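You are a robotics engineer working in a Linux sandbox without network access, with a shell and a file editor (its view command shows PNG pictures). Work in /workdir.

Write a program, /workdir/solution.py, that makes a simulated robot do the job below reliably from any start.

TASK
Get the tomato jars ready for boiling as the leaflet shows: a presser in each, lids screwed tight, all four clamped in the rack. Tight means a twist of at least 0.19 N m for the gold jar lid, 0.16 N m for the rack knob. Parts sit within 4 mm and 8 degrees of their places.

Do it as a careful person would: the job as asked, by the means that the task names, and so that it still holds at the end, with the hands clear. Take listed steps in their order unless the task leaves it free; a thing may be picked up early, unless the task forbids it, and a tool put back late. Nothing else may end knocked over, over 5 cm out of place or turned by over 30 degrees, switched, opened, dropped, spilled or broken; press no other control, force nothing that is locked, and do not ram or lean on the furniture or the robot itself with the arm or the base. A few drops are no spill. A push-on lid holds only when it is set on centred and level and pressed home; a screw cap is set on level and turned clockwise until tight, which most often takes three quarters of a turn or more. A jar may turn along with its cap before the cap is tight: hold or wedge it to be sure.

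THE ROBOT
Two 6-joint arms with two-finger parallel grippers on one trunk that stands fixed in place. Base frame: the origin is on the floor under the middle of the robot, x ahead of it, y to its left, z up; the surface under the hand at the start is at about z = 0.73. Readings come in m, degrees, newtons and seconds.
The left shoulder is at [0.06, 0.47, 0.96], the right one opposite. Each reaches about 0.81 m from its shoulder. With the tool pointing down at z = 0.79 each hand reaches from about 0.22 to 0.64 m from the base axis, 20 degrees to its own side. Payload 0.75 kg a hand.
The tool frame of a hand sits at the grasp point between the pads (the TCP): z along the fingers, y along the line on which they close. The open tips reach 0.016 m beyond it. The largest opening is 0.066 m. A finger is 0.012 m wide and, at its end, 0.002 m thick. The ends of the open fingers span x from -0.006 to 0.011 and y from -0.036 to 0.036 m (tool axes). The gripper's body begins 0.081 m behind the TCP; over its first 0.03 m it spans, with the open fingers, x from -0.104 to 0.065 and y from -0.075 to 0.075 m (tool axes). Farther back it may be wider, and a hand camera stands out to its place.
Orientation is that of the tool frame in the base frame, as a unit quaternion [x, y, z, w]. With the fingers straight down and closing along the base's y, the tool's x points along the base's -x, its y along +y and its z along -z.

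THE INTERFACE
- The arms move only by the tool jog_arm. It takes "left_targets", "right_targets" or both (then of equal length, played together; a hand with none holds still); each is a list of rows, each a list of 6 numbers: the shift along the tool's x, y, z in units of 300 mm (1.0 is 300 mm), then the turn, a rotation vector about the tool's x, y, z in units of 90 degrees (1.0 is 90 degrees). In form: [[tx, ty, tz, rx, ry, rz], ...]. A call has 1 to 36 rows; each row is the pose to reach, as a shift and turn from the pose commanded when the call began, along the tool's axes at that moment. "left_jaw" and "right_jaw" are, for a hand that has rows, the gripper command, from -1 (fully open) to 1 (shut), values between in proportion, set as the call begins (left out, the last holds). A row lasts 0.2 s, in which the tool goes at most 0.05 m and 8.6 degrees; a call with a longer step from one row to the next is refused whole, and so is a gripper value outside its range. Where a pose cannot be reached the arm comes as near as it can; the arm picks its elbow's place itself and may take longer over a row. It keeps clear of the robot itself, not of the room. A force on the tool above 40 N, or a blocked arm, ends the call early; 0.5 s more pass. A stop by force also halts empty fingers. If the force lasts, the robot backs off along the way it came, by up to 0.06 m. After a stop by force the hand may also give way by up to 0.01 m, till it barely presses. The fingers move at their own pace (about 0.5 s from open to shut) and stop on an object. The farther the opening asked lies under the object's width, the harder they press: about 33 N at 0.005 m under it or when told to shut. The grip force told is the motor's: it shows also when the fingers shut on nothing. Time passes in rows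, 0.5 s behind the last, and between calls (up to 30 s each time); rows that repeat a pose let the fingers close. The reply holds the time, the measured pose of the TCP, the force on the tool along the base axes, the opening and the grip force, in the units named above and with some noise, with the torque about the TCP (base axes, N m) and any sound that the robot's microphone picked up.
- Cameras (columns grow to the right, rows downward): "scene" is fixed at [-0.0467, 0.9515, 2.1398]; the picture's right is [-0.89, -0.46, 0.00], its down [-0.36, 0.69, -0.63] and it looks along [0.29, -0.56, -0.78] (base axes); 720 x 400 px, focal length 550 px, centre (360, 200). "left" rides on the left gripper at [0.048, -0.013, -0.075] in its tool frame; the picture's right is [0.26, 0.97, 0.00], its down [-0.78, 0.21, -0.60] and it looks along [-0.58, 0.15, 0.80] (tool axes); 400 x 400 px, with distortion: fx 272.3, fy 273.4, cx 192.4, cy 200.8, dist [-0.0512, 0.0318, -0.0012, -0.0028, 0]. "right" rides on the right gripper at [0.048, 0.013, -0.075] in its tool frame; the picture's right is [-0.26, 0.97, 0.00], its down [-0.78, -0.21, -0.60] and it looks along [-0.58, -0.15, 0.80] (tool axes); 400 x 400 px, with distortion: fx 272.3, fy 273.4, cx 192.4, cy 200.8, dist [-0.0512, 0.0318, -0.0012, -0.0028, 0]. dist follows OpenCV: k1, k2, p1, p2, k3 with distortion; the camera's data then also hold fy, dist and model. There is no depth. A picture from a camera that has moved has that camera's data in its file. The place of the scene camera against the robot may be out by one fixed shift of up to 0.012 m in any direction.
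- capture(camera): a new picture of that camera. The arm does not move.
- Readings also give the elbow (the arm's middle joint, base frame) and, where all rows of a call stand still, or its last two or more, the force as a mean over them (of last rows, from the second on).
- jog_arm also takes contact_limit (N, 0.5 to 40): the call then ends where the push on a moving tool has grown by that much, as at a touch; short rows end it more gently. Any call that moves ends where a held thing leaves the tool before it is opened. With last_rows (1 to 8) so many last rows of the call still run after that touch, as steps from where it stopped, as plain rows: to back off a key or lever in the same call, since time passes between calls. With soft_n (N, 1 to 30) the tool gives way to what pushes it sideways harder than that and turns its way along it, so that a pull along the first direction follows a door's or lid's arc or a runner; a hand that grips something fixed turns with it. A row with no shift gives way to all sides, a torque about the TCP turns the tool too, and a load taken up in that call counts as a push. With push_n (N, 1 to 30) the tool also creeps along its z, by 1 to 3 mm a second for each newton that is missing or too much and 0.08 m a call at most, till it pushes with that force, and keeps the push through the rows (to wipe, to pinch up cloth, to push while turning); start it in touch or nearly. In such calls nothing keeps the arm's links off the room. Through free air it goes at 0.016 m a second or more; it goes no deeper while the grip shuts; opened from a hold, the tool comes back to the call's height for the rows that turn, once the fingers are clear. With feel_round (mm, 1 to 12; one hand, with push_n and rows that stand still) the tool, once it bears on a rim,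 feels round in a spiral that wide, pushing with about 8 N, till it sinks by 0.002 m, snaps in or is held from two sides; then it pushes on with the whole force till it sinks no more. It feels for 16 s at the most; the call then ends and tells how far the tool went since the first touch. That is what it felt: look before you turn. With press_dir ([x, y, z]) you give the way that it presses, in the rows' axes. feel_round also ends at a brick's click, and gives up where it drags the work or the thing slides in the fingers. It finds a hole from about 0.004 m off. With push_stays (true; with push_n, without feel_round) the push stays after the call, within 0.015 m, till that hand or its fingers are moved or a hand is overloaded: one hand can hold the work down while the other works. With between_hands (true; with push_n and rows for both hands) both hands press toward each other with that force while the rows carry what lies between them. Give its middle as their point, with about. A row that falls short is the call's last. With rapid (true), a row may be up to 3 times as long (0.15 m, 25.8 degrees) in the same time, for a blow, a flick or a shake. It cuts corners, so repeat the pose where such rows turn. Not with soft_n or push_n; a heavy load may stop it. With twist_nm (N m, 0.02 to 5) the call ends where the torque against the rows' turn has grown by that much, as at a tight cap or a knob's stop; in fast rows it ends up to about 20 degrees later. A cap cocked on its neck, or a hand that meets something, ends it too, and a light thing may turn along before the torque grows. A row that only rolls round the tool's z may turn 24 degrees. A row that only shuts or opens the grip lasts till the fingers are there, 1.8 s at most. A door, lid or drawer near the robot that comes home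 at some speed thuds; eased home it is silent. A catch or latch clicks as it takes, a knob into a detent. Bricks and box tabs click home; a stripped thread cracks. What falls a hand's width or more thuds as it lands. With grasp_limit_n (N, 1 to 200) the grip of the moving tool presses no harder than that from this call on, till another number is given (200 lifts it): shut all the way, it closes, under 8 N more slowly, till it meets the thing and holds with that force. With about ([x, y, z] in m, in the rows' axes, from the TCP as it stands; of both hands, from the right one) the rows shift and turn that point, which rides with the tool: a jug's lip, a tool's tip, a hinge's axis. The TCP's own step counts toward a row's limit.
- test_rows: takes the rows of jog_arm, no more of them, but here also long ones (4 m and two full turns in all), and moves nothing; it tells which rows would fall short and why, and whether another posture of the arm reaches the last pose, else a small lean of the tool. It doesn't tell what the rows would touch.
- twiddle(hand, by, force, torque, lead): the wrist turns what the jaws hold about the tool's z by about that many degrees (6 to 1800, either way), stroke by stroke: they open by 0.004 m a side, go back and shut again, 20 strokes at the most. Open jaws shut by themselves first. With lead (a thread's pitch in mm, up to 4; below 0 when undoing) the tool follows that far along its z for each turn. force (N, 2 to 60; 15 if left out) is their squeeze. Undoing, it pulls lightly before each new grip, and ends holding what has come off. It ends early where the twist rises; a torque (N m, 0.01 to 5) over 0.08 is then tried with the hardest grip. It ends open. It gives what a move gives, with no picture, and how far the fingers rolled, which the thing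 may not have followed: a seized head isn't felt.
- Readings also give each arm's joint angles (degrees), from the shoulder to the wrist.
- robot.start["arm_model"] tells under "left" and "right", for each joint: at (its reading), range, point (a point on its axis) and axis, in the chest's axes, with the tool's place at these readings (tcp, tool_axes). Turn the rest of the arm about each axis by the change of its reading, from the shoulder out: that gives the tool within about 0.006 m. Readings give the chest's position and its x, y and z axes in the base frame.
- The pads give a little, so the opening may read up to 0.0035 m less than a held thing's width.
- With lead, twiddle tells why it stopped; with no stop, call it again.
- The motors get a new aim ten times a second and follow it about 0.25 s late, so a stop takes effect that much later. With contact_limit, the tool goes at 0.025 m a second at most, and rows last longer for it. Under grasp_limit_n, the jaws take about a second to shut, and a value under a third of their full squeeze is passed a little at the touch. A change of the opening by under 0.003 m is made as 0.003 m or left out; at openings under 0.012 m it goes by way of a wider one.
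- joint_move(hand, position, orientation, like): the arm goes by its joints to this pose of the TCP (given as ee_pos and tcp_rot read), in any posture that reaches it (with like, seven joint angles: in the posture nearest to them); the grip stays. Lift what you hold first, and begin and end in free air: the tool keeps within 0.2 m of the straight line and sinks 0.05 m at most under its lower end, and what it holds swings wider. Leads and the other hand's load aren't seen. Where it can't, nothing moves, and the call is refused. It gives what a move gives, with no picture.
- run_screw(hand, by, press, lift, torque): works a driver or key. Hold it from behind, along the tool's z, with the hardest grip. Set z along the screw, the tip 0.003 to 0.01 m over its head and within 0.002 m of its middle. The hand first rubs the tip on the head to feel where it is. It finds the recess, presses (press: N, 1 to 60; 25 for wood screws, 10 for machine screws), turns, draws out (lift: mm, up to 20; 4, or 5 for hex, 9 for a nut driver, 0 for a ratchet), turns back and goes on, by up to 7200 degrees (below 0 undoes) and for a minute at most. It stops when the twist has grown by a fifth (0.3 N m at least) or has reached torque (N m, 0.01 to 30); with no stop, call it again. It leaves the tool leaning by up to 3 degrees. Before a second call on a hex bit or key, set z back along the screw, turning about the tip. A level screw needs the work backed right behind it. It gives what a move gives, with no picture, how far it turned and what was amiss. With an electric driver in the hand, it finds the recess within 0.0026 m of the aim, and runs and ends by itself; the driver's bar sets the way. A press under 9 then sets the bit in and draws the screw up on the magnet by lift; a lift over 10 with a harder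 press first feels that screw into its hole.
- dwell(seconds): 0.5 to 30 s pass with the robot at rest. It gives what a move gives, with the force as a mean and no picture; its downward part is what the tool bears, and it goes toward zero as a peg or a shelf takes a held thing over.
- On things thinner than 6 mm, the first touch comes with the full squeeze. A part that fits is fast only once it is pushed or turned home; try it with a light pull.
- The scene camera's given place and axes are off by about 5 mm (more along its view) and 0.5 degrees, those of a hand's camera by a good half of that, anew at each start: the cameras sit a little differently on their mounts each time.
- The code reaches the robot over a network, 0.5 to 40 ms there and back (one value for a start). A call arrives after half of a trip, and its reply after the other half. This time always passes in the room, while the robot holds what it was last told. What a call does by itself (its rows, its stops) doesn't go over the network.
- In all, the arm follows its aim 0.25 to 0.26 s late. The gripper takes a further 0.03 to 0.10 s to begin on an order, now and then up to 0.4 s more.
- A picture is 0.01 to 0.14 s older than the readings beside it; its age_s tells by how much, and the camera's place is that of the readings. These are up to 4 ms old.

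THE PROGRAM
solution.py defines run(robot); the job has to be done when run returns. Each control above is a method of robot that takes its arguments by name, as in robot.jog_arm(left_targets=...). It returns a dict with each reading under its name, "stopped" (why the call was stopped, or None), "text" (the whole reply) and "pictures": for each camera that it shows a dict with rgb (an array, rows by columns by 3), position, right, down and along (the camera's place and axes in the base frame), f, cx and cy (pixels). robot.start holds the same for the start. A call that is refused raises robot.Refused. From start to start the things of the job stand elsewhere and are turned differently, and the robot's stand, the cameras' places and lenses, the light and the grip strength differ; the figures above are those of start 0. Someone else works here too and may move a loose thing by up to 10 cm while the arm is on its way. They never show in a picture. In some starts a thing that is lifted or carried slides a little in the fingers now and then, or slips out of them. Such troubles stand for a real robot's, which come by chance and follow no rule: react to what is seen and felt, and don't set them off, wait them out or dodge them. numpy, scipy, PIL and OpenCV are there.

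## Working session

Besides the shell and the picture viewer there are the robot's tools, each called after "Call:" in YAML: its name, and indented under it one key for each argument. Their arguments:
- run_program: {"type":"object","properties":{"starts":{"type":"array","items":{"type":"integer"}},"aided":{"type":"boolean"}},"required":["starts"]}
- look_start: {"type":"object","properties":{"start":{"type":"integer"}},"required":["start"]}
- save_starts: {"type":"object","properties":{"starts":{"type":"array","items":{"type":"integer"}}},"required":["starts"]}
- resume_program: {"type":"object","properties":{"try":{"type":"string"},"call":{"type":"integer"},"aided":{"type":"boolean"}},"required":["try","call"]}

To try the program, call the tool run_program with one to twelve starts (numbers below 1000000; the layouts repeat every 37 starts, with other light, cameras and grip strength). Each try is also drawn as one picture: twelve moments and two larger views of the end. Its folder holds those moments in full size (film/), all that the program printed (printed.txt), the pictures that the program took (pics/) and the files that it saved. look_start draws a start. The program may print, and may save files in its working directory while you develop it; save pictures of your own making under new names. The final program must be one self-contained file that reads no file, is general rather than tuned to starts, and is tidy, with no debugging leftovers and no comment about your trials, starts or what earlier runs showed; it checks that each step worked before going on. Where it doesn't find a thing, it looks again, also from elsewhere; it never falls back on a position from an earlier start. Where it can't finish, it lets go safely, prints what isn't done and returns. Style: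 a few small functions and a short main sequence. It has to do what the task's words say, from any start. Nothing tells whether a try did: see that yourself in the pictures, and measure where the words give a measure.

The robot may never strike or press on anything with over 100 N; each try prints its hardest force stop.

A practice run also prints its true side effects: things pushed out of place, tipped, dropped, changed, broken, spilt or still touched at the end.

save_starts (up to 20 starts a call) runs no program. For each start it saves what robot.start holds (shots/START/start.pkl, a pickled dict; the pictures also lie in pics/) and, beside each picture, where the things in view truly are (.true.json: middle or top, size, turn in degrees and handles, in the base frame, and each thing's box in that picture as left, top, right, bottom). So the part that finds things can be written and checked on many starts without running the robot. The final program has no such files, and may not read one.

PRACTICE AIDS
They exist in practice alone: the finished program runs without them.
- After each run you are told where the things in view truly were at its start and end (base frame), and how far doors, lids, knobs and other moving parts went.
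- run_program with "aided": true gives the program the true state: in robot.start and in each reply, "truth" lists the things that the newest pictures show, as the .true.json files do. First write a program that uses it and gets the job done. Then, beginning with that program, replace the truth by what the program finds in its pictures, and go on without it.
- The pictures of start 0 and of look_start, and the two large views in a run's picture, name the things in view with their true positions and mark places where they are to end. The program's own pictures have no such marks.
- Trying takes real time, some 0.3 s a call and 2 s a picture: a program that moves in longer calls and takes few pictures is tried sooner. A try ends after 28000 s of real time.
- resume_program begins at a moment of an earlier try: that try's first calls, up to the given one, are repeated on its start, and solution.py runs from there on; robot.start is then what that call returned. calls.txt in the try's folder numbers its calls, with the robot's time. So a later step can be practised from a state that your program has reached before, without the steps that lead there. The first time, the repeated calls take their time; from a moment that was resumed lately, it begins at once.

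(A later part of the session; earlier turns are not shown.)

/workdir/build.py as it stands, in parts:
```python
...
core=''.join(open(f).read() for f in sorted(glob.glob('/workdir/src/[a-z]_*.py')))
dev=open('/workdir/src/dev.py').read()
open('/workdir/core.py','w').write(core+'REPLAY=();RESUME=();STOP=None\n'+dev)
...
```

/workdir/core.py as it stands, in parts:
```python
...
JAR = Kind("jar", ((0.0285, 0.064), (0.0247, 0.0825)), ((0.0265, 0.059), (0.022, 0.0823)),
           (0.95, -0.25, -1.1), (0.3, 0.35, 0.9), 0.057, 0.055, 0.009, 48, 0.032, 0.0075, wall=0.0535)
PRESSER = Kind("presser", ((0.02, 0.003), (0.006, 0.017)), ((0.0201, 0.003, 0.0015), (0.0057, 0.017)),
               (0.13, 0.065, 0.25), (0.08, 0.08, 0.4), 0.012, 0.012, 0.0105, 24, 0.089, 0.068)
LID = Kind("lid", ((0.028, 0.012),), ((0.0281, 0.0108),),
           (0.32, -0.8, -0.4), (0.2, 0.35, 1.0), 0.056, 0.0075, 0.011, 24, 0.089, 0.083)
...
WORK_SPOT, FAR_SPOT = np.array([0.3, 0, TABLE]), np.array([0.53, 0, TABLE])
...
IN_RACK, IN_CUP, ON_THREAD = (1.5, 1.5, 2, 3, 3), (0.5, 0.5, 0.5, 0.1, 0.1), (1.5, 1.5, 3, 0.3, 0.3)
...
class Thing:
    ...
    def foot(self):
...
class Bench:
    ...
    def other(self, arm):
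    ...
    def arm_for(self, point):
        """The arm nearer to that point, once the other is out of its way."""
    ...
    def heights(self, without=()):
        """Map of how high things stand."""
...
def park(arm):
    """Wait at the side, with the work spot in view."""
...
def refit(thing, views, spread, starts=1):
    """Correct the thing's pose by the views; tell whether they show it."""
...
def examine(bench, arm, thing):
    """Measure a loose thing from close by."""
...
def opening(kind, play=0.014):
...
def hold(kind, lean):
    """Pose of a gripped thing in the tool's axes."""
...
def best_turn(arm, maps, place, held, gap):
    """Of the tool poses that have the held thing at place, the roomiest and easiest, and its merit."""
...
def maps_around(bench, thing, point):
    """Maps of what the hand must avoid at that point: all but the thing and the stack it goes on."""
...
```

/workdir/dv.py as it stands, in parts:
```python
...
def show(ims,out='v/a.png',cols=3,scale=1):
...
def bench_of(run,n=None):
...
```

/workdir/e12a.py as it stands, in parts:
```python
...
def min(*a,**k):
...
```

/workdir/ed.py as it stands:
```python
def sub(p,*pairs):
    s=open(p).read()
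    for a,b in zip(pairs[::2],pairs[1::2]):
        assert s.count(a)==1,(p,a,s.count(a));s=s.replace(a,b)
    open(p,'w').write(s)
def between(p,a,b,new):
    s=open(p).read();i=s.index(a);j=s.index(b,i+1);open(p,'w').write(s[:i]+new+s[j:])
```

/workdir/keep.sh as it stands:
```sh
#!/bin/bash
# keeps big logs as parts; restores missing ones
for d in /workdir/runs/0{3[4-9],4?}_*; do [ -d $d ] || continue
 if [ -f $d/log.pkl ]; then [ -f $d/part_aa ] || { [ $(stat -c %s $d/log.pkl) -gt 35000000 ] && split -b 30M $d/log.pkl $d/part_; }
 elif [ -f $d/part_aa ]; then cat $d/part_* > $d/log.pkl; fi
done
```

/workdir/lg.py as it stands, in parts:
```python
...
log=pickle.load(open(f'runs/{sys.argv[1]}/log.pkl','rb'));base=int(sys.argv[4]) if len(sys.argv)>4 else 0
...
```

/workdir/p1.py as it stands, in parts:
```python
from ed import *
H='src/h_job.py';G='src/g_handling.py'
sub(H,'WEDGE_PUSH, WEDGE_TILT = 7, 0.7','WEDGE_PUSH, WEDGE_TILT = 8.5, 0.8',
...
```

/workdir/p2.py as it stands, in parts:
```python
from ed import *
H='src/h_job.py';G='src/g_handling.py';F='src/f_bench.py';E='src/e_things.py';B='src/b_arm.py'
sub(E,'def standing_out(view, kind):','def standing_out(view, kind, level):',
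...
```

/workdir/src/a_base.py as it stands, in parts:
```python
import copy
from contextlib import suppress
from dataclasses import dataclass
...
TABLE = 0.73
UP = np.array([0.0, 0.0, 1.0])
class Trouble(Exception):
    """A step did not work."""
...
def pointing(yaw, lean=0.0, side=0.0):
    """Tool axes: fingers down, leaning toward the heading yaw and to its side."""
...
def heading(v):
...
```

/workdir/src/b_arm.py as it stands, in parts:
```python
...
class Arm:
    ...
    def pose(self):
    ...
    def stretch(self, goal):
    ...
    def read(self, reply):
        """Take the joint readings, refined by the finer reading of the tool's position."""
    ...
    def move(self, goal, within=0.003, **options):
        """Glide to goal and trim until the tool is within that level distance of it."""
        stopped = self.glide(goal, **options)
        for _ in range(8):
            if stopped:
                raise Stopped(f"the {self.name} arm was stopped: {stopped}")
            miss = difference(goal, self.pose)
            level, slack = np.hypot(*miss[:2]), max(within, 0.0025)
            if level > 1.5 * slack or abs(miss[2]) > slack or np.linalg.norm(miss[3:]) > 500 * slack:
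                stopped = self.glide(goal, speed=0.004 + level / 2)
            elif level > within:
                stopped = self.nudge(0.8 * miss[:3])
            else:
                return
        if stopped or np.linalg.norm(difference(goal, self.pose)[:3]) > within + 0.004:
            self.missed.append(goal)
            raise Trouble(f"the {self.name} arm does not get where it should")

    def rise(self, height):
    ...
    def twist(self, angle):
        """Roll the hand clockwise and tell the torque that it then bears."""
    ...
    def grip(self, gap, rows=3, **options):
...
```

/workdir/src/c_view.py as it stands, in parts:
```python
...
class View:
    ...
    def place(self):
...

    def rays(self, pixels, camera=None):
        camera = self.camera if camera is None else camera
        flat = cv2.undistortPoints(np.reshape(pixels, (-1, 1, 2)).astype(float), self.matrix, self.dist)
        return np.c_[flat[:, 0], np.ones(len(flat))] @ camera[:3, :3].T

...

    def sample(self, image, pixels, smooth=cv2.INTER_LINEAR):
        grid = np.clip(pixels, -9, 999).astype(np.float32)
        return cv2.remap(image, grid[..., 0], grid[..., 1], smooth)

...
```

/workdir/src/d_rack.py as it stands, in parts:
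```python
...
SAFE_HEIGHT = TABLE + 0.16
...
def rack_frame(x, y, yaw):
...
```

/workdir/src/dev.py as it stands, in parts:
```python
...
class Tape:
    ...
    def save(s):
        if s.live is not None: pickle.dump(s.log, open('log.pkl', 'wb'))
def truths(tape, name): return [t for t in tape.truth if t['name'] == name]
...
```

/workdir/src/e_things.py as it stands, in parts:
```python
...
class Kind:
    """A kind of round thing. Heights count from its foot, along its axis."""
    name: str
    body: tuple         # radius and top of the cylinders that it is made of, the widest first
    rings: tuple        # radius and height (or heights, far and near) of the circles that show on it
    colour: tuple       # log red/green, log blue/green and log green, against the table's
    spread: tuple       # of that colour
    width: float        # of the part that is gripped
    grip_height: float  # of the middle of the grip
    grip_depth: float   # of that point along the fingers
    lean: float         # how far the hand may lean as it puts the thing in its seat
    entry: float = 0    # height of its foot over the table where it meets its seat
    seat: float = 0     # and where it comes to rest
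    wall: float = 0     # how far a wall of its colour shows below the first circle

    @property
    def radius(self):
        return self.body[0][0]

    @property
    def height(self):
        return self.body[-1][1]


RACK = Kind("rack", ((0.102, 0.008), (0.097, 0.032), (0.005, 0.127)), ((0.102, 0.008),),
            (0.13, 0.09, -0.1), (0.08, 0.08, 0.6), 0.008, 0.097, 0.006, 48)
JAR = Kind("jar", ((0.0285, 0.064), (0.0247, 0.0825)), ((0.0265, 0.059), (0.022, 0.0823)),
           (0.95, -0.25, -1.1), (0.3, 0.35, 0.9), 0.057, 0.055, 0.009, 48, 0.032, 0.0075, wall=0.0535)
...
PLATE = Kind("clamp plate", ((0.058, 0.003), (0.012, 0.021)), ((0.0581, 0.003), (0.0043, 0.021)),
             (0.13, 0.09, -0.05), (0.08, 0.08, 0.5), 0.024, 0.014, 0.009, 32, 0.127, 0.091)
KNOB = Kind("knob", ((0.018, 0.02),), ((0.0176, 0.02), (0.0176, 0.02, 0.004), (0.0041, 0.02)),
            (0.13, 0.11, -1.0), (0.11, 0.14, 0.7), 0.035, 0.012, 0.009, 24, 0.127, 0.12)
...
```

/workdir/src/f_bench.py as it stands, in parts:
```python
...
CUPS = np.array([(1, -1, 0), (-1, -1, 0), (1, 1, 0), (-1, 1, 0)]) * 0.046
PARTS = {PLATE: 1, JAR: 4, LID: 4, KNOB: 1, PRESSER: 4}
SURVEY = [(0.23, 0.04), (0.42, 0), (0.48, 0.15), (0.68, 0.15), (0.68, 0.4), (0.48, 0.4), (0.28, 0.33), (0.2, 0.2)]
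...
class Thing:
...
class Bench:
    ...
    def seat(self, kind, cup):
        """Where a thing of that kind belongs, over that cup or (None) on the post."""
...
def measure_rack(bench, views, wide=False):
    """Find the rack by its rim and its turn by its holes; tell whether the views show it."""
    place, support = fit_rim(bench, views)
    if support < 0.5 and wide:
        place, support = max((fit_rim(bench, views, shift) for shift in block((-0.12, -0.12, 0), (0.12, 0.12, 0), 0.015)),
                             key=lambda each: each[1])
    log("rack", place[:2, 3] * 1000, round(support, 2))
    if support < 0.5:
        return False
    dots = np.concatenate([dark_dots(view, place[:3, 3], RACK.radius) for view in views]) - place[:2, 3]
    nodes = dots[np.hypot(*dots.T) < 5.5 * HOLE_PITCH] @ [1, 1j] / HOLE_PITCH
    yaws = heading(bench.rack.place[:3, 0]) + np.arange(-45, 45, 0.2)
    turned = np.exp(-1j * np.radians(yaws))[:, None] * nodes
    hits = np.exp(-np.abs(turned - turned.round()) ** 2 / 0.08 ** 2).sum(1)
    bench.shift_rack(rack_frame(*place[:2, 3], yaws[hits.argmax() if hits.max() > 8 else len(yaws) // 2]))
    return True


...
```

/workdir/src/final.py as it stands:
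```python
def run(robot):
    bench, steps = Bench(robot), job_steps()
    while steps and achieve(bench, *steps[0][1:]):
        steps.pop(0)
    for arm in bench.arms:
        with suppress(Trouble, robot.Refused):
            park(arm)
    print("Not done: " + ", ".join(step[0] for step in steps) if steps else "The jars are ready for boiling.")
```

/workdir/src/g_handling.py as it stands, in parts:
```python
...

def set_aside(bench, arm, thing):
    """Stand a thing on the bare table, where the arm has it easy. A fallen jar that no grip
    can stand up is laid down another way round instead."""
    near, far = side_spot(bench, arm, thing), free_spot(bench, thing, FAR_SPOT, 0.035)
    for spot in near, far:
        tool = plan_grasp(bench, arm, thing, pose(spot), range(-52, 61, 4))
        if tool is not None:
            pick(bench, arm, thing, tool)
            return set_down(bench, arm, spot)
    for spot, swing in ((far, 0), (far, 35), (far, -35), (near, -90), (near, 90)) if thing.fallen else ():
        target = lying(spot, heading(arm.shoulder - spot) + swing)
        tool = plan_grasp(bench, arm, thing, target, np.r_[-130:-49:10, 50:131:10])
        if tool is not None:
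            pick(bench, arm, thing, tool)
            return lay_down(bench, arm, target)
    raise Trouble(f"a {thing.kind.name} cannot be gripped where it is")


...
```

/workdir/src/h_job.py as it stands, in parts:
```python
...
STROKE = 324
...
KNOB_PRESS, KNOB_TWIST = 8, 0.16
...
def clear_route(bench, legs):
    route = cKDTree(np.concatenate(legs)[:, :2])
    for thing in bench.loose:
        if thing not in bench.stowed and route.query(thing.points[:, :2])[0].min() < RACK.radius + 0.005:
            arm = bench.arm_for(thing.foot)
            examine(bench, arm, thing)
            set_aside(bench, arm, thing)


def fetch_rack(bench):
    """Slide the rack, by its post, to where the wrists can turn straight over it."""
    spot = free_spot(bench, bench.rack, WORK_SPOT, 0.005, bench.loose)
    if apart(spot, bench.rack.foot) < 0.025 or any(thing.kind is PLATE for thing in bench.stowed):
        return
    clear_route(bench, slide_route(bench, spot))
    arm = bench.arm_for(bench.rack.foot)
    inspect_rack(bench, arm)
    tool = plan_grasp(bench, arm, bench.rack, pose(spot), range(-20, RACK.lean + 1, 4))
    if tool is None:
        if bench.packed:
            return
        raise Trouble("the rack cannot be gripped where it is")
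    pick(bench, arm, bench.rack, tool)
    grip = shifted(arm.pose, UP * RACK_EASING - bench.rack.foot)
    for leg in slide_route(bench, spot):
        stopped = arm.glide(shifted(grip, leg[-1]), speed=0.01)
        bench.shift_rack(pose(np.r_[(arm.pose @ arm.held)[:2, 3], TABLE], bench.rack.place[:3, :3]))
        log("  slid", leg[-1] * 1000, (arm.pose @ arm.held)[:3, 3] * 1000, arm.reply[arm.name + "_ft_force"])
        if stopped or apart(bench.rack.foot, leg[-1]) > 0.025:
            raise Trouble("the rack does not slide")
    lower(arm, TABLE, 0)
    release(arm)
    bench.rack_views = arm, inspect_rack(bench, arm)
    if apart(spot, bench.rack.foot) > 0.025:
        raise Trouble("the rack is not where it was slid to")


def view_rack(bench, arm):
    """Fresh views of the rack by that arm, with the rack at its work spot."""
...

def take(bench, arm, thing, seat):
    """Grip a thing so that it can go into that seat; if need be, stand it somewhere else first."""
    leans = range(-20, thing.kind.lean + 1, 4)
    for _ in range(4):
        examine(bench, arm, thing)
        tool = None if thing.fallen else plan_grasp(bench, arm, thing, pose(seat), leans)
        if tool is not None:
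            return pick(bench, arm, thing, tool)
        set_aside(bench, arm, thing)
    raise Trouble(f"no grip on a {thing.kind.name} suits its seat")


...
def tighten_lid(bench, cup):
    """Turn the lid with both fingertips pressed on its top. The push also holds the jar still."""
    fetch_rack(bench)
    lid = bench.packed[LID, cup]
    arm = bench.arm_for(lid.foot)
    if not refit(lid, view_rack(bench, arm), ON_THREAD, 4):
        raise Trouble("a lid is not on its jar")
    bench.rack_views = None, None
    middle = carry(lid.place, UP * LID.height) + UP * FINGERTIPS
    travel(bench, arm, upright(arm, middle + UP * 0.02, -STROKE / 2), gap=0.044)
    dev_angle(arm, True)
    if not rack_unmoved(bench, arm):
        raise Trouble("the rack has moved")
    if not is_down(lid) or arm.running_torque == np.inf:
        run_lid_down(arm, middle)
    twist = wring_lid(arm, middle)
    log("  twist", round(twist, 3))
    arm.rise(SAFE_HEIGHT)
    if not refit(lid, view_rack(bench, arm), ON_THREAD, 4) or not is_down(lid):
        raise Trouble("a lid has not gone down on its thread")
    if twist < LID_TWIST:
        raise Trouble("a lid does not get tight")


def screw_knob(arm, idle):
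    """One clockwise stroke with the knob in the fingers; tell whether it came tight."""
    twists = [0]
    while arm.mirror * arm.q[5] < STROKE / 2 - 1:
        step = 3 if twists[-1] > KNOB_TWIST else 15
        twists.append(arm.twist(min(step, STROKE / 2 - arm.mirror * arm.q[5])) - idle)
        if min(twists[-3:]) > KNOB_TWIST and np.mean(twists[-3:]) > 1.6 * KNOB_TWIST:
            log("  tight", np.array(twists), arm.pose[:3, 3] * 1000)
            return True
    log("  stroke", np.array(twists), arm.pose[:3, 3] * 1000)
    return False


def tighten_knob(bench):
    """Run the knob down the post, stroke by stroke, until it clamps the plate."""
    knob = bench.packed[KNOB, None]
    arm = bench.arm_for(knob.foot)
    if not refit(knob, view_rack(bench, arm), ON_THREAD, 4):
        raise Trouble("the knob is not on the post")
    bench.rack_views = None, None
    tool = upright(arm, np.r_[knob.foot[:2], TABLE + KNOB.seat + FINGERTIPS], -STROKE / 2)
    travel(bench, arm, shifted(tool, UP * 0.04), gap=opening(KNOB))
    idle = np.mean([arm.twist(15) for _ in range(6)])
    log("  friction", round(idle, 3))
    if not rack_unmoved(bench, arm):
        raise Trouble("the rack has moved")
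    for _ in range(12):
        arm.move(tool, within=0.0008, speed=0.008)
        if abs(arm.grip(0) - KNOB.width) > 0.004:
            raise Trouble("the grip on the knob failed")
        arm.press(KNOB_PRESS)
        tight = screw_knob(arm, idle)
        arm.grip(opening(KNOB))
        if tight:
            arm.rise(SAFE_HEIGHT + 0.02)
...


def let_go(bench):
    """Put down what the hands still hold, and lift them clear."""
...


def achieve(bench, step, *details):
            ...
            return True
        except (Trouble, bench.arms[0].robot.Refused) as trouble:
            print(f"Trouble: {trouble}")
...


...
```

```bash
cd /workdir && awk '$1>=70 && $1<=135' runs/042_start26/log.txt | cut -c1-160 | head -24; sed -n '292,303p' runs/042_start21/calls.txt | cut -c1-200; python - <<'E'
from ed import *
sub('src/dev.py',"pickle.dump(s.log, open('log.pkl', 'wb'))","""
            b=pickle.dumps(s.log)
            for i in range(0,len(b),30000000): open('part_a'+chr(97+i//30000000),'wb').write(b[i:i+30000000])""")
E
python build.py; python - <<'E'
from dv import *
for n in (40,75,130,165,190,300,500): 
    b=bench_of('042_start26',n);print(n,b.rack.foot*1000,heading(b.rack.place[:3,0]))
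ims=[]
for n in (75,190):
    H=bench_of('042_start26',n).heights();ims.append(np.uint8(np.clip((H-TABLE)*1800+30,0,255))[::-1,::-1])
show(ims,cols=2)
E
```

```text
70 rack [485.89 -40.61] 0.79
70 survey [('c', 609, -366), ('j', 516, 132), ('j', 616, 145), ('j', 561, 234), ('j', 581, 323), ('l', 487, -216), ('l', 405, -217), ('l', 610, -221), ('l', 369
70 done looking over the table 141s
70 == pack ['jar', 0]
74 rack [486.05 -41.45] 0.77
74   plan [27.46 20.  ]
77 rack [486.04 -41.99] 0.63
82   gripped 7.3 [2.79 0.64 4.63]
83   slid [333.02 -41.   730.  ] [334.79 -46.88 726.98] [10.1, 11.3, -9.3]
84   slid [300.   0. 730.] [293.64  -0.88 733.71] [-5.1, -12.6, -3.7]
91 rack [297.53   4.1 ] 0.81
96 rack [297.59   3.39] 0.78
100   fit jar [582.85 322.89 737.54] 0.3 0.81 0.93
100   plan [26.74  0.  ]
103   fit jar [582.93 323.66 737.38] 0.5 0.84 0.92
106   gripped 56.3 [3.03 0.15 7.36]
112   held [-0.28 -0.14 -0.21  0.06  0.03  0.  ] 0.76
113   watch [ 0.12  1.   -0.35] 0.67
114   over [ 0.06  0.48 27.39]
116   down [-0.3   1.07  0.1 ] [0.5, -0.8, 1.4]
122 rack [297.65   3.33] 0.81
122   fit jar [362.48   1.53 737.9 ] 1.1 0.67 0.86
122 done jar 1 230s
122 == pack ['jar', 1]
292 613.1 s capture
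293 618.8 s jog_arm
294 620.1 s jog_arm
295 621.5 s jog_arm
296 622.8 s jog_arm
297 624.1 s jog_arm
298 625.4 s jog_arm
299 626.7 s jog_arm
300 627.9 s jog_arm
301 629.3 s jog_arm
302 630.4 s jog_arm
303 633.2 s jog_arm
40 [485.82 -41.36 730.  ] 6.278446402748281
75 [485.89 -40.61 730.  ] 6.078446402748917
130 [297.65   3.33 730.  ] 40.67844640275261
165 [297.68   3.29 730.  ] 40.678446402753245
190 [297.97   3.41 730.  ] 40.67844640275389
300 [297.82   3.39 730.  ] 40.67844640275582
500 [297.62   4.17 730.  ] 40.678446402760926
```

View /workdir/runs/042_start26/film.png

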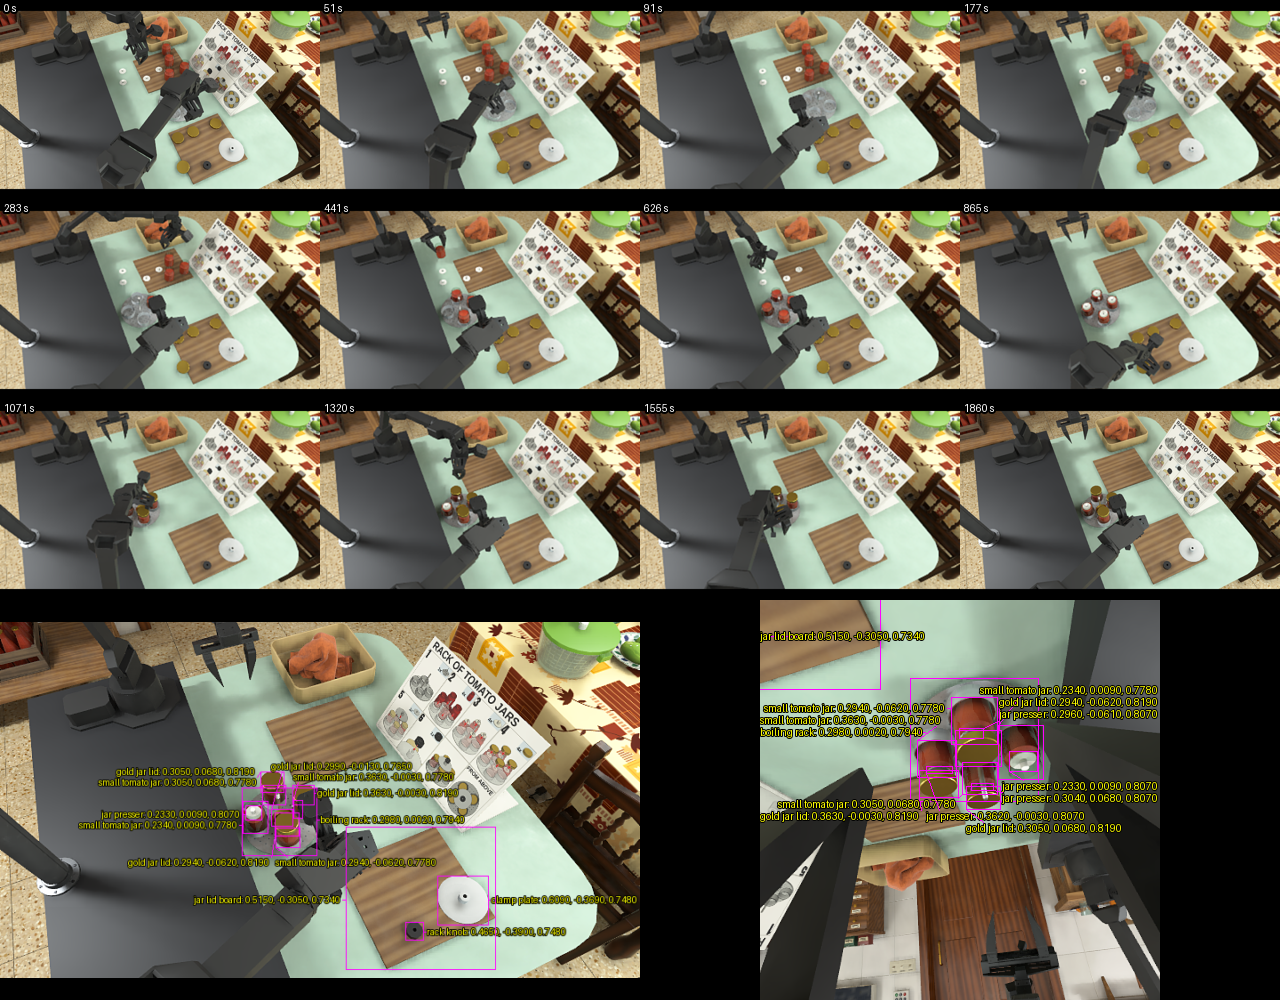

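```bash
cd /workdir && python build.py go resume=042_start21:288 stop="presser 3"; sed -i 's/0{3\[4-9\],4?}_\*/0{4,5}?_*/' keep.sh; cat keep.sh; rm -rf runs/03[4-8]_*/{log.pkl,part_*,pics}; du -sh runs
```

```text
#!/bin/bash
# keeps big logs as parts; restores missing ones
for d in /workdir/runs/0{4,5}?_*; do [ -d $d ] || continue
 if [ -f $d/log.pkl ]; then [ -f $d/part_aa ] || { [ $(stat -c %s $d/log.pkl) -gt 35000000 ] && split -b 30M $d/log.pkl $d/part_; }
 elif [ -f $d/part_aa ]; then cat $d/part_* > $d/log.pkl; fi
done
3.9G	runs
```

Call:
resume_program:
  try: "042_start21"
  call: 288
  aided: true

```text
start 21: the program ran to its end; ended at 665 s after 34 calls; force stops 0; side effects: none; picture: runs/043_start21/film.png
truly, at the start (base frame, m): boiling rack middle [0.491, 0.015, 0.794], turned -90.0 degrees; small tomato jar middle [0.475, 0.18, 0.779], turned -90.0 degrees; jar presser middle [0.402, 0.163, 0.746], turned -90.0 degrees; small tomato jar middle [0.52, 0.296, 0.779], turned 129.0 degrees; jar presser middle [0.29, 0.25, 0.738], turned 78.0 degrees; small tomato jar middle [0.565, 0.18, 0.779], turned -90.0 degrees; jar presser middle [0.279, 0.322, 0.738], turned 141.0 degrees; small tomato jar middle [0.651, 0.265, 0.779], turned -99.0 degrees; jar presser middle [0.377, 0.34, 0.746], turned -18.0 degrees; clamp plate middle [0.602, -0.236, 0.748], turned 11.0 degrees; gold jar lid middle [0.405, -0.17, 0.744], turned -90.0 degrees; gold jar lid middle [0.381, -0.31, 0.744], turned -69.0 degrees; gold jar lid middle [0.492, -0.19, 0.744], turned -92.0 degrees; gold jar lid middle [0.551, -0.376, 0.744], turned -170.0 degrees; rack knob middle [0.465, -0.34, 0.748], turned -90.0 degrees; jar lid board middle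 [0.515, -0.255, 0.734], turned -90.0 degrees
truly, at the end (base frame, m): boiling rack middle [0.301, -0.002, 0.794], turned -91.0 degrees; small tomato jar middle [0.254, -0.048, 0.778], turned -148.0 degrees; jar presser middle [0.402, 0.163, 0.746], turned -90.0 degrees; small tomato jar middle [0.346, -0.05, 0.778], turned -80.0 degrees; jar presser middle [0.256, -0.047, 0.807], turned 45.0 degrees; small tomato jar middle [0.349, 0.043, 0.778], turned -139.0 degrees; jar presser middle [0.345, -0.051, 0.807], turned 173.0 degrees; small tomato jar middle [0.256, 0.043, 0.778], turned -171.0 degrees; jar presser middle [0.35, 0.041, 0.807], turned -50.0 degrees; clamp plate middle [0.602, -0.236, 0.748], turned 11.0 degrees; gold jar lid middle [0.405, -0.17, 0.744], turned -90.0 degrees; gold jar lid middle [0.381, -0.31, 0.744], turned -69.0 degrees; gold jar lid middle [0.492, -0.19, 0.744], turned -92.0 degrees; gold jar lid middle [0.551, -0.376, 0.744], turned -170.0 degrees; rack knob middle [0.465, -0.34, 0.748], turned -90.0 degrees; jar lid board middle [0.515, -0.255, 0.734], turned -90.0 degrees
```

```bash
cd /workdir && bash keep.sh; python lg.py 043_start21 290 306 288 | cut -c1-200; head -8 runs/043_start21/log.txt; grep -h -c . runs/04[02]*/log.txt | head -1; python - <<'E'
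import re,glob,collections
c=collections.Counter()
for f in glob.glob('/workdir/runs/04[02]*/log.txt'):
    L=open(f).read().splitlines()
    for a,b in zip(L,L[1:]):
        if ' plan ' in a and ' fit ' in b: c['approach',int(b.split()[0])-int(a.split()[0])]+=1
        if ' fit ' in a and 'gripped' in b: c['grip',int(b.split()[0])-int(a.split()[0])]+=1
        if ' watch ' in a and ' over ' in b: c['over',int(b.split()[0])-int(a.split()[0])]+=1
for k in('approach','grip','over'): print(k,sorted((n,v) for (kk,n),v in c.items() if kk==k))
E
```

```text
290 capture left
291 l 20 ft_jaw=-1.00 | 370.6 353.5 888.3 | 26 10 113 -10 66 -26 | 65.9 | -8 3 -1 | 0.14
292 capture left
293 l 11 | 380.8 338.7 783.1 | 24 21 121 -4 38 -2 | 65.9 | -1 -1 4 | -0.2
294 l 4 | 381.8 337.4 783.2 | 24 21 121 -4 38 -2 | 65.9 | 3 1 -2 | -0.12
295 l 4 | 380.5 335.7 782.8 | 24 21 121 -4 38 -2 | 65.9 | 6 -1 -3 | -0.09
296 capture left
297 l 5 ft_jaw=0.21 | 379.4 337.0 777.3 | 24 22 122 -4 37 -1 | 25.9 | 3 0 4 | -0.02
298 l 4 | 380.1 334.9 776.6 | 24 22 122 -4 36 -1 | 25.9 | 3 0 1 | -0.02
299 l 4 | 380.3 334.8 776.7 | 24 22 122 -4 36 -1 | 25.9 | 2 2 2 | -0.07
300 l 4 | 379.3 335.4 776.8 | 24 22 122 -4 36 -1 | 25.9 | -0 -1 1 | 0.09
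301 l 4 | 379.0 335.5 776.8 | 24 22 122 -4 36 -1 | 25.9 | -3 1 2 | 0.02
302 l 4 | 380.1 336.5 776.8 | 24 22 122 -3 36 -2 | 25.9 | 0 -2 2 | 0.11
303 l 6 | 378.9 335.3 757.0 | 24 25 122 -4 34 -2 | 25.9 | -5 4 3 | 0.05
304 l 4 | 379.2 335.2 757.0 | 24 25 122 -4 34 -2 | 25.9 | -4 1 -1 | 0.11
305 l 4 | 379.4 335.6 757.0 | 24 25 122 -4 34 -2 | 25.9 | -6 2 2 | 0.03
306 l 3 ft_jaw=1.00 | 380.7 335.5 757.1 | 24 25 122 -4 33 -2 | 10.8 | -2 -0 2 | 0.09
288 == pack ['presser', 2]
292   fit presser [375.98 340.11 738.86] 1.1 0.91 0.98
292   plan [29.97  0.  ]
296   fit presser [375.91 340.37 738.7 ] 0.8 0.95 0.98
306   gripped 10.8 [ 3.84 -0.17  9.39]
310   held [-0.78  0.15 -0.45 -0.29 -0.12  0.  ] 0.92
311   watch [0.36 0.84 0.2 ] 0.93
313   over [ 0.37  0.07 22.66]
284
approach [(2, 45), (3, 96), (4, 53), (5, 17), (6, 8), (7, 3), (8, 5), (10, 1), (12, 1)]
grip [(3, 40), (4, 39), (5, 46), (6, 23), (7, 18), (8, 14), (9, 16), (10, 10), (11, 4), (12, 5), (13, 4), (15, 1), (17, 1)]
over [(1, 61), (2, 63), (3, 23), (4, 23), (5, 11), (6, 8), (7, 5), (8, 4), (9, 8)]
```

```bash
cd /workdir && python - <<'E'
from ed import *
sub('src/b_arm.py','''        for _ in range(8):
            if stopped:''','''        for enough in within + 0.002 * np.linspace(0, 1, 11) ** 2:
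            if stopped:''','max(within, 0.0025)','max(enough, 0.0025)','elif level > within:','elif level > enough:',
'until the tool is within that level','until the tool is within about that level')
sub('src/f_bench.py','''    yaws = heading(bench.rack.place[:3, 0]) + np.arange(-45, 45, 0.2)
''','''    last = heading(bench.rack.place[:3, 0])
    yaws = (last if bench.stowed else EASIEST_YAW) + np.arange(-45, 45, 0.2)
''','yaws[hits.argmax() if hits.max() > 8 else len(yaws) // 2]','yaws[hits.argmax()] if hits.max() > 8 else last',
'''PARTS = {''','''EASIEST_YAW = -15  # the cups are numbered so that the rack's turn is nearest to this
PARTS = {''')
E
python build.py; cat > t70.py <<'E'
from dv import *
import io,contextlib,sys
b=bench_of('042_start26',130);b.loose=[]
for xy in [(.3,0),(.288,-.04)][int(sys.argv[1])::2]:
 for yaw in (-60,-45,-30,-15,0,15,30):
  b.packed={};b.rack.place=rack_frame(*xy,yaw);row=[]
  for kind,arm,leans in (JAR,b.arms[0],(0,24,36)),(PRESSER,b.arms[0],(0,20)),(LID,b.arms[1],(0,20)):
    for cup in range(4):
        t=Thing(kind,pose(b.seat(kind,cup)));m=maps_around(b,t,t.foot)
        row.append('/'.join('%2.0f'%max(best_turn(arm,m,t.place,hold(kind,l),opening(kind,.007))[0],-9) for l in leans));b.packed[kind,cup]=t
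    row.append('|')
  print(xy,'%3d'%yaw,*row,max(min(a.stretch(pose(b.seat(LID,c)+UP*.048,pointing(0))) for a in b.arms) for c in range(4)).round(3))
E
python t70.py 0 > o1.txt & python t70.py 1 > o2.txt; wait; cat o1.txt o2.txt
```

```text
(0.3, 0) -60 -9/-2/-9 14/-1/ 9 -9/14/14 15/15/14 |  9/15 15/15 11/15 15/15 | 15/15 15/15 14/14 -9/15 | 0.553
(0.3, 0) -45 -9/-4/-9 14/-1/-9 13/14/14 15/15/14 | -9/15 15/15 13/15 15/15 | 15/15 15/15 12/15 -9/15 | 0.568
(0.3, 0) -30 -9/-9/-9 14/-1/-9 15/14/14 15/15/14 | -9/15 15/15 15/15 15/15 | 15/15 15/15 10/15  9/15 | 0.554
(0.3, 0) -15 -9/-9/-9 14/-1/-9 14/15/14 15/15/14 | -9/15 15/15 15/15 15/15 | 15/15 15/15 -9/15 12/15 | 0.538
(0.3, 0)   0 -9/-9/ 5 14/-1/-9 14/15/14 15/15/14 | -9/15 14/15 15/15 15/15 | 15/15 15/15 -9/15 14/14 | 0.521
(0.3, 0)  15 -9/ 9/14 11/-1/-9 15/15/14 15/12/ 9 | -9/15 12/15 15/15 15/15 | 15/15 15/15 -9/15 15/14 | 0.537
(0.3, 0)  30 -9/14/14 -9/-2/-9 15/15/14 14/-1/-1 | 11/15  9/15 15/15 15/15 | 14/14 15/15 -9/15 15/15 | 0.553
(0.288, -0.04) -60 -9/-9/-9 14/-1/-9 -9/ 7/14 15/15/14 | -9/15 15/15 -9/15 15/15 | 15/15 14/14 15/14 14/15 | 0.519
(0.288, -0.04) -45 -9/-9/-9 14/-1/-9 -9/14/14 15/15/14 | -9/15 15/15 -9/15 15/15 | 15/15 14/14 15/15 15/15 | 0.529
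(0.288, -0.04) -30 -9/-9/-9 13/-1/-9 -9/14/14 15/15/14 | -9/14 14/15 11/15 15/15 | 15/15 14/14 15/15 15/15 | 0.542
(0.288, -0.04) -15 -9/-9/-9 -9/-1/-9 13/15/15 15/15/14 | -9/13 11/15 13/15 15/15 | 15/15 15/14 15/15 15/15 | 0.551
(0.288, -0.04)   0 -9/-9/-9 -9/-1/-9 14/15/14 15/12/12 | -9/15 -9/15 15/15 15/15 | 15/15 15/15 14/15 15/14 | 0.548
(0.288, -0.04)  15 -9/-9/10 -9/-2/-9 15/15/14 14/-1/-1 | -9/15 -9/15 15/15 15/15 | 15/15 15/15 14/15 14/14 | 0.533
(0.288, -0.04)  30 -9/ 7/14 -9/-9/-9 15/15/14 14/-1/-9 | -9/15 -9/15 15/15 15/15 | 15/14 15/15 14/15 14/14 | 0.519
```

```bash
cd /workdir && cat > t70.py <<'E'
from dv import *
import io,contextlib,sys
b=bench_of('042_start26',130);b.loose=[]
ch=lambda m:'.' if m<-50 else '-' if m<3 else str(min(9,int(m/1.5)))
for xy in [(.3,0),(.288,-.04),(.32,-.015),(.3,-.06)][int(sys.argv[1])::2]:
 for yaw in range(-60,31,10):
  b.packed={};b.rack.place=rack_frame(*xy,yaw);row=[]
  for cup in range(4):
        t=Thing(JAR,pose(b.seat(JAR,cup)));m=maps_around(b,t,t.foot)
        row.append(' '.join(''.join(ch(best_turn(arm,m,t.place,hold(JAR,l),opening(JAR,.007))[0]) for l in range(-20,49,4 if arm is b.arms[0] else 12)) for arm in b.arms));b.packed[JAR,cup]=t
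  print(xy,'%3d'%yaw,*row,sep='|')
E
python t70.py 0 > o1.txt & python t70.py 1 > o2.txt; wait; cat o1.txt o2.txt
```

```text
(0.3, 0)|-60|78886..6.46-...... 899999|89999999999-.-6666 8999..|88887.766779999999 999999|999999999999999999 -7....
(0.3, 0)|-50|-887...5...32..... 999999|79999999999-....2. 7999..|888887878999999999 888999|999999999999999999 -7..-.
(0.3, 0)|-40|-887...42...-3.... 999999|79999999999-...... 7999..|888888899999999999 888999|899999999999999999 -7..2.
(0.3, 0)|-30|-886.............. 999999|89999999999-...... 8999..|999999999999999999 787766|899999999999999999 6864..
(0.3, 0)|-20|-886.............. 999999|89999999999-...... 89996.|999999999999999999 48..5-|899999999999999999 7878..
(0.3, 0)|-10|-886............-3 999999|89999999999-...... 899986|999999999999999999 -7..-.|899999999999999999 8889..
(0.3, 0)|  0|-887....2....-3556 999999|88888999999-...... 999999|999999999999999999 -7....|899999999999999982 8899..
(0.3, 0)| 10|-887...53...357799 999999|88888888999-...... 899999|999999999999999999 -6....|8999999999988866.. 8999..
(0.3, 0)| 20|68886..5..57799999 999999|88887.76789-...... 899999|999999999999999999 -6....|89999999999662-... 8999..
(0.3, 0)| 30|88887.766779999999 999999|78886..6.46-...... 899999|999999999999999999 -7....|89999999999-.--... 8999..
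(0.32, -0.015)|-60|387.........66-... 999999|999999999999989999 9999..|477.......46689999 999999|999999999999999999 -7....
(0.32, -0.015)|-50|-86..........36-.. 999999|999999999996862686 99993.|8877...-3688999999 888999|999999999999999999 -7..3.
(0.32, -0.015)|-40|-76............--- 999999|9999999999963-.... 99996.|88876..27999999999 888998|899999999999999999 48..5.
(0.32, -0.015)|-30|-7................ 999999|99999999999-...... 99996.|88887.789999999999 787766|899999999999999999 78775.
(0.32, -0.015)|-20|-7................ 999999|88888999999-...... 99996.|888888999999999999 48..3-|899999999999999999 88882.
(0.32, -0.015)|-10|-7................ 999999|88888889999-...... 999998|999999999999999999 -7..3.|899999999999999999 8889..
(0.32, -0.015)|  0|-7..............-3 999999|88887.78899-...... 999999|999999999999999999 -7....|899999999999999998 9999..
(0.32, -0.015)| 10|-76............567 999999|8887...5479-...... 899999|999999999999999999 -7....|99999999999998888. 9999..
(0.32, -0.015)| 20|-87.........-47899 999999|7876...-..76-..... 899999|999999999999999999 -7....|99999999999962.... 9999..
(0.32, -0.015)| 30|487.......46689999 999999|387.........66-... 899999|999999999999999999 -7...5|99999999999862-... 9999..
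(0.288, -0.04)|-60|-7................ 999999|-8999999999-...... -999..|476.......34789999 999999|999999999999999999 58855.
(0.288, -0.04)|-50|-7................ 999999|-8999999997-...... -999..|8776....2688999999 999999|999999999999999999 7887..
(0.288, -0.04)|-40|-6................ 999999|-8999999997-...... -999..|8877...57899999999 999999|899999999999999999 8988..
(0.288, -0.04)|-30|--................ 999999|-8888899999-...... -999..|88887.689999999999 998988|899999999999999999 9989..
(0.288, -0.04)|-20|-6................ 999999|57888788999-...... 5999..|888888899999999999 998887|899999999999999999 9989..
(0.288, -0.04)|-10|-6................ 999999|78875..8889-...... 79992-|888889999999999999 898763|899999999999999999 9999..
(0.288, -0.04)|  0|-6..............33 999999|7775...5689-...... 899988|999999999999999999 58865.|899999999998888882 8999..
(0.288, -0.04)| 10|-7............3577 999999|7775....2-7-...... 899999|999999999999999999 488.43|78999999999222--.. 7999..
(0.288, -0.04)| 20|-7..........-67999 999999|376........-...... 899999|999999999999999999 488.32|58999999999-...... 5999..
(0.288, -0.04)| 30|487.......34789999 999999|-6................ 899999|999999999999999999 78855.|-8999999999-...... -999..
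(0.3, -0.06)|-60|-................. 999999|88899999999-.-6666 8999..|-...........447999 999999|999999999999999999 698752
(0.3, -0.06)|-50|.................. 999999|78888899999-....2- 7999..|35.........6889999 999999|999999999999999999 99887.
(0.3, -0.06)|-40|.................. 999999|78888789999-...... 7999..|76........78999999 998999|888999999999999999 99885.
(0.3, -0.06)|-30|.................. 999999|88877.48899-...... 8999..|886......899999999 998988|888999999999999999 9989..
(0.3, -0.06)|-20|.................. 999999|7775...-889-...... 89996.|8887...48999999999 998887|888999999999999999 9989..
(0.3, -0.06)|-10|.................. 999999|776......88-...... 89998-|88887.799999999999 998874|888999999999999999 9999..
(0.3, -0.06)|  0|.................. 999999|75........6-...... 999998|888887999999999999 69875-|888999999999999998 9999..
(0.3, -0.06)| 10|-..............-35 999999|-5.........-...... 899999|888889999999999999 588654|89999999999888666. 89992.
(0.3, -0.06)| 20|-..............677 999999|-................. 899999|999999999999999999 788777|88999999999662-... 8999..
(0.3, -0.06)| 30|-...........447999 999999|-................. 899999|999999999999999999 898784|88899999999-.--... 8999..
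```

```bash
cd /workdir && python - <<'E'
from ed import *
sub('src/e_things.py','''        return self.body[-1][1]
''','''        return self.body[-1][1]

    @property
    def leans(self):
        return range(-20, self.lean + 1, 4)
''','    lean: float         #','    lean: int           #')
sub('src/g_handling.py','''def set_aside(bench, arm, thing):
    """Stand a thing on the bare table, where the arm has it easy. A fallen jar that no grip
    can stand up is laid down another way round instead."""
''','''def set_aside(bench, arm, thing, for_other=False):
    """Stand a thing on the bare table, where this arm or the other has it easy. A fallen jar
    that no grip can stand up is laid down another way round instead."""
''','    for spot in near, far:\n','    for spot in [far] if for_other else [near, far]:\n')
sub('src/h_job.py','range(-20, RACK.lean + 1, 4)','RACK.leans','''    leans = range(-20, thing.kind.lean + 1, 4)
''','','pose(seat), leans)','pose(seat), thing.kind.leans)',
'''def take(bench''','''def choose_arm(bench, thing, seat):
    """The arm nearer to the thing; if the seat is too hard for it, it passes the thing to the other."""
    arm, kind, maps = bench.arm_for(thing.foot), thing.kind, maps_around(bench, thing, seat)
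    if any(best_turn(arm, maps, pose(seat), hold(kind, lean), opening(kind, 0.007))[0] > 5 for lean in kind.leans):
        return arm
    examine(bench, arm, thing)
    set_aside(bench, arm, thing, for_other=True)
    park(arm)
    return bench.other(arm)


def take(bench''','''    arm = bench.arm_for(thing.foot)
    seat = seat_for''','''    arm = choose_arm(bench, thing, bench.seat(kind, cup))
    seat = seat_for''',
'except (Trouble, bench.arms[0].robot.Refused) as trouble','except (Trouble, ValueError, cv2.error, bench.arms[0].robot.Refused) as trouble',
'''        raise Trouble("a lid does not get tight")
''','''        raise Trouble("a lid does not get tight")
    print(f"Lid {cup + 1} is tight at {twist:.2f} N m.")
''')
between('src/h_job.py','def screw_knob','def tighten_knob','''def screw_knob(arm, idle):
    """One clockwise stroke with the knob in the fingers. Returns the twist at which it came tight, or None."""
    twists = [0]
    while arm.mirror * arm.q[5] < STROKE / 2 - 1:
        step = 3 if twists[-1] > KNOB_TWIST else 15
        twists.append(arm.twist(min(step, STROKE / 2 - arm.mirror * arm.q[5])) - idle)
        if min(twists[-3:]) > KNOB_TWIST and np.mean(twists[-3:]) > 1.6 * KNOB_TWIST:
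            log("  tight", np.array(twists), arm.pose[:3, 3] * 1000)
            return np.mean(twists[-3:])
    log("  stroke", np.array(twists), arm.pose[:3, 3] * 1000)
    return None


''')
between('src/h_job.py','        tight = screw_knob','def let_go','''        twist = screw_knob(arm, idle)
        arm.grip(opening(KNOB))
        if twist:
            break
    else:
        raise Trouble("the knob does not get tight")
    arm.rise(SAFE_HEIGHT + 0.02)
    seen = refit(knob, view_rack(bench, arm), ON_THREAD, 8)
    if not seen or knob.foot[2] > TABLE + PLATE.seat + PLATE.height + 0.003:
        raise Trouble("the knob has not gone down to the plate")
    print(f"The knob is tight at {twist:.2f} N m.")


''')
between('src/c_view.py','    def rays(','    def sample(','')
E
python build.py; grep -n "rays\|at_height" src/*.py; cat > t70.py <<'E'
from dv import *
import io,contextlib,sys
b=bench_of('042_start26',130);b.loose=[]
ch=lambda m:'.' if m<-50 else '-' if m<3 else str(min(9,int(m/1.5)))
for xy in [(.3,0.025),(.325,0),(.32,.015),(.3,-.06)][int(sys.argv[1])::2]:
 for yaw in range(-60,30,22):
  b.packed={(JAR,c):None for c in range(4)};b.rack.place=rack_frame(*xy,yaw);row=[]
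  b.packed={(JAR,c):Thing(JAR,pose(b.seat(JAR,c))) for c in range(4)}
  for kind,arm in (PRESSER,b.arms[0]),(LID,b.arms[1]),(PLATE,b.arms[1]),(KNOB,b.arms[1]):
    for cup in range(4) if kind in(PRESSER,LID) else [None]:
        t=Thing(kind,pose(b.seat(kind,cup)));m=maps_around(b,t,t.foot)
        row.append(''.join(ch(best_turn(arm,m,t.place,hold(kind,l),opening(kind,.007))[0]) for l in kind.leans[1::2]));b.packed[kind,cup]=t
  print(xy,'%3d'%yaw,*row,sep='|')
if sys.argv[1]=='0':
  for kind in JAR,PRESSER,LID:
    for x in (.47,.53):
      t=Thing(kind,pose([x,0,TABLE]));m=maps_around(b,t,t.foot)
      print(kind.name,x,''.join(ch(best_turn(b.arms[1],m,t.place,hold(kind,l),opening(kind))[0]) for l in range(-52,61,4)))
E
python t70.py 0 > o1.txt & python t70.py 1 > o2.txt; wait; cat o1.txt o2.txt
```

```text
(0.3, 0.025)|-60|888999|999999|889999|999999|999999|999999|887999|7...89|8899999|888999
(0.3, 0.025)|-38|887999|999999|999999|999999|999999|999999|87.899|75..99|8899999|888999
(0.3, 0.025)|-16|887999|999999|999999|999999|999999|999999|85.699|86.899|8899999|888999
(0.3, 0.025)|  6|887999|999999|999999|999999|999999|999999|7...89|887999|8899999|888999
(0.3, 0.025)| 28|889999|889999|999999|999999|887999|999999|7...89|999999|8899999|888999
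(0.32, 0.015)|-60|887999|999999|887999|999999|999999|999999|887999|7...89|8899999|888999
(0.32, 0.015)|-38|87.899|999999|889999|999999|999999|999999|86.899|85.699|8899999|888999
(0.32, 0.015)|-16|77.898|999999|999999|999999|999999|999999|85..99|87.899|8899999|888999
(0.32, 0.015)|  6|87.899|889999|999999|999999|999999|999999|7...89|887999|8899999|888999
(0.32, 0.015)| 28|887999|887999|999999|999999|887999|999999|7...89|999999|8899999|888999
jar 0.47 8887764366........-4566889999
jar 0.53 8888876.............899999999
presser 0.47 ...8865--..........4577899...
presser 0.53 ...8875.............889999...
lid 0.47 ...7664..............446-....
lid 0.53 ...6875............68899-....
(0.325, 0)|-60|87.899|999999|87.899|999999|999999|999999|888999|85.799|9999999|999999
(0.325, 0)|-38|85.799|999999|887999|999999|999999|999999|875999|86.799|9999999|999999
(0.325, 0)|-16|85..97|999999|999999|999999|999999|999999|86.799|886999|9999999|999999
(0.325, 0)|  6|85.799|887999|999999|999999|999999|999999|85.699|888999|9999999|999999
(0.325, 0)| 28|87.899|87.899|999999|999999|888999|999999|85.699|999999|9999999|999999
(0.3, -0.06)|-60|5...68|999999|6...79|999999|999999|999999|999999|899999|9999999|999999
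(0.3, -0.06)|-38|.....5|887999|85..99|999999|999999|999999|999999|999999|9999999|999999
(0.3, -0.06)|-16|.....4|86.899|87.999|999999|999999|999999|999999|999999|9999999|999999
(0.3, -0.06)|  6|.....7|7...89|888999|999999|999999|999999|889999|999999|9999999|999999
(0.3, -0.06)| 28|5...79|5...78|999999|999999|999999|999999|899999|999999|9999999|999999
```

```bash
cd /workdir && python - <<'E'
from ed import *
sub('src/a_base.py','import copy\n','''"""Get four tomato jars ready for boiling, in the order of the leaflet.

Each arm first calibrates itself on the grid of holes in the rack's floor, and the hand cameras
survey the table. The rack is slid to where both wrists can turn straight over it. Jars, pressers
and lids go in, the lids are screwed tight, and the clamp plate is screwed down with the knob.
Every step is checked by sight or feel; after a trouble the table is surveyed and the step repeated.
"""
import copy
''')
E
cat > e15.py <<'E'

_run=run
def run(robot):
    global WORK_SPOT
    rack=[t for t in robot.start['truth'] if t['name']=='boiling rack'][0]['centre']
    if rack[1]<-0.07 and rack[0]>0.45: WORK_SPOT=np.array([0.305,-0.065,TABLE]);print('TEST spot')
    _run(robot)
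E
python build.py go exp=e15.py
```

```text
(no output)
```

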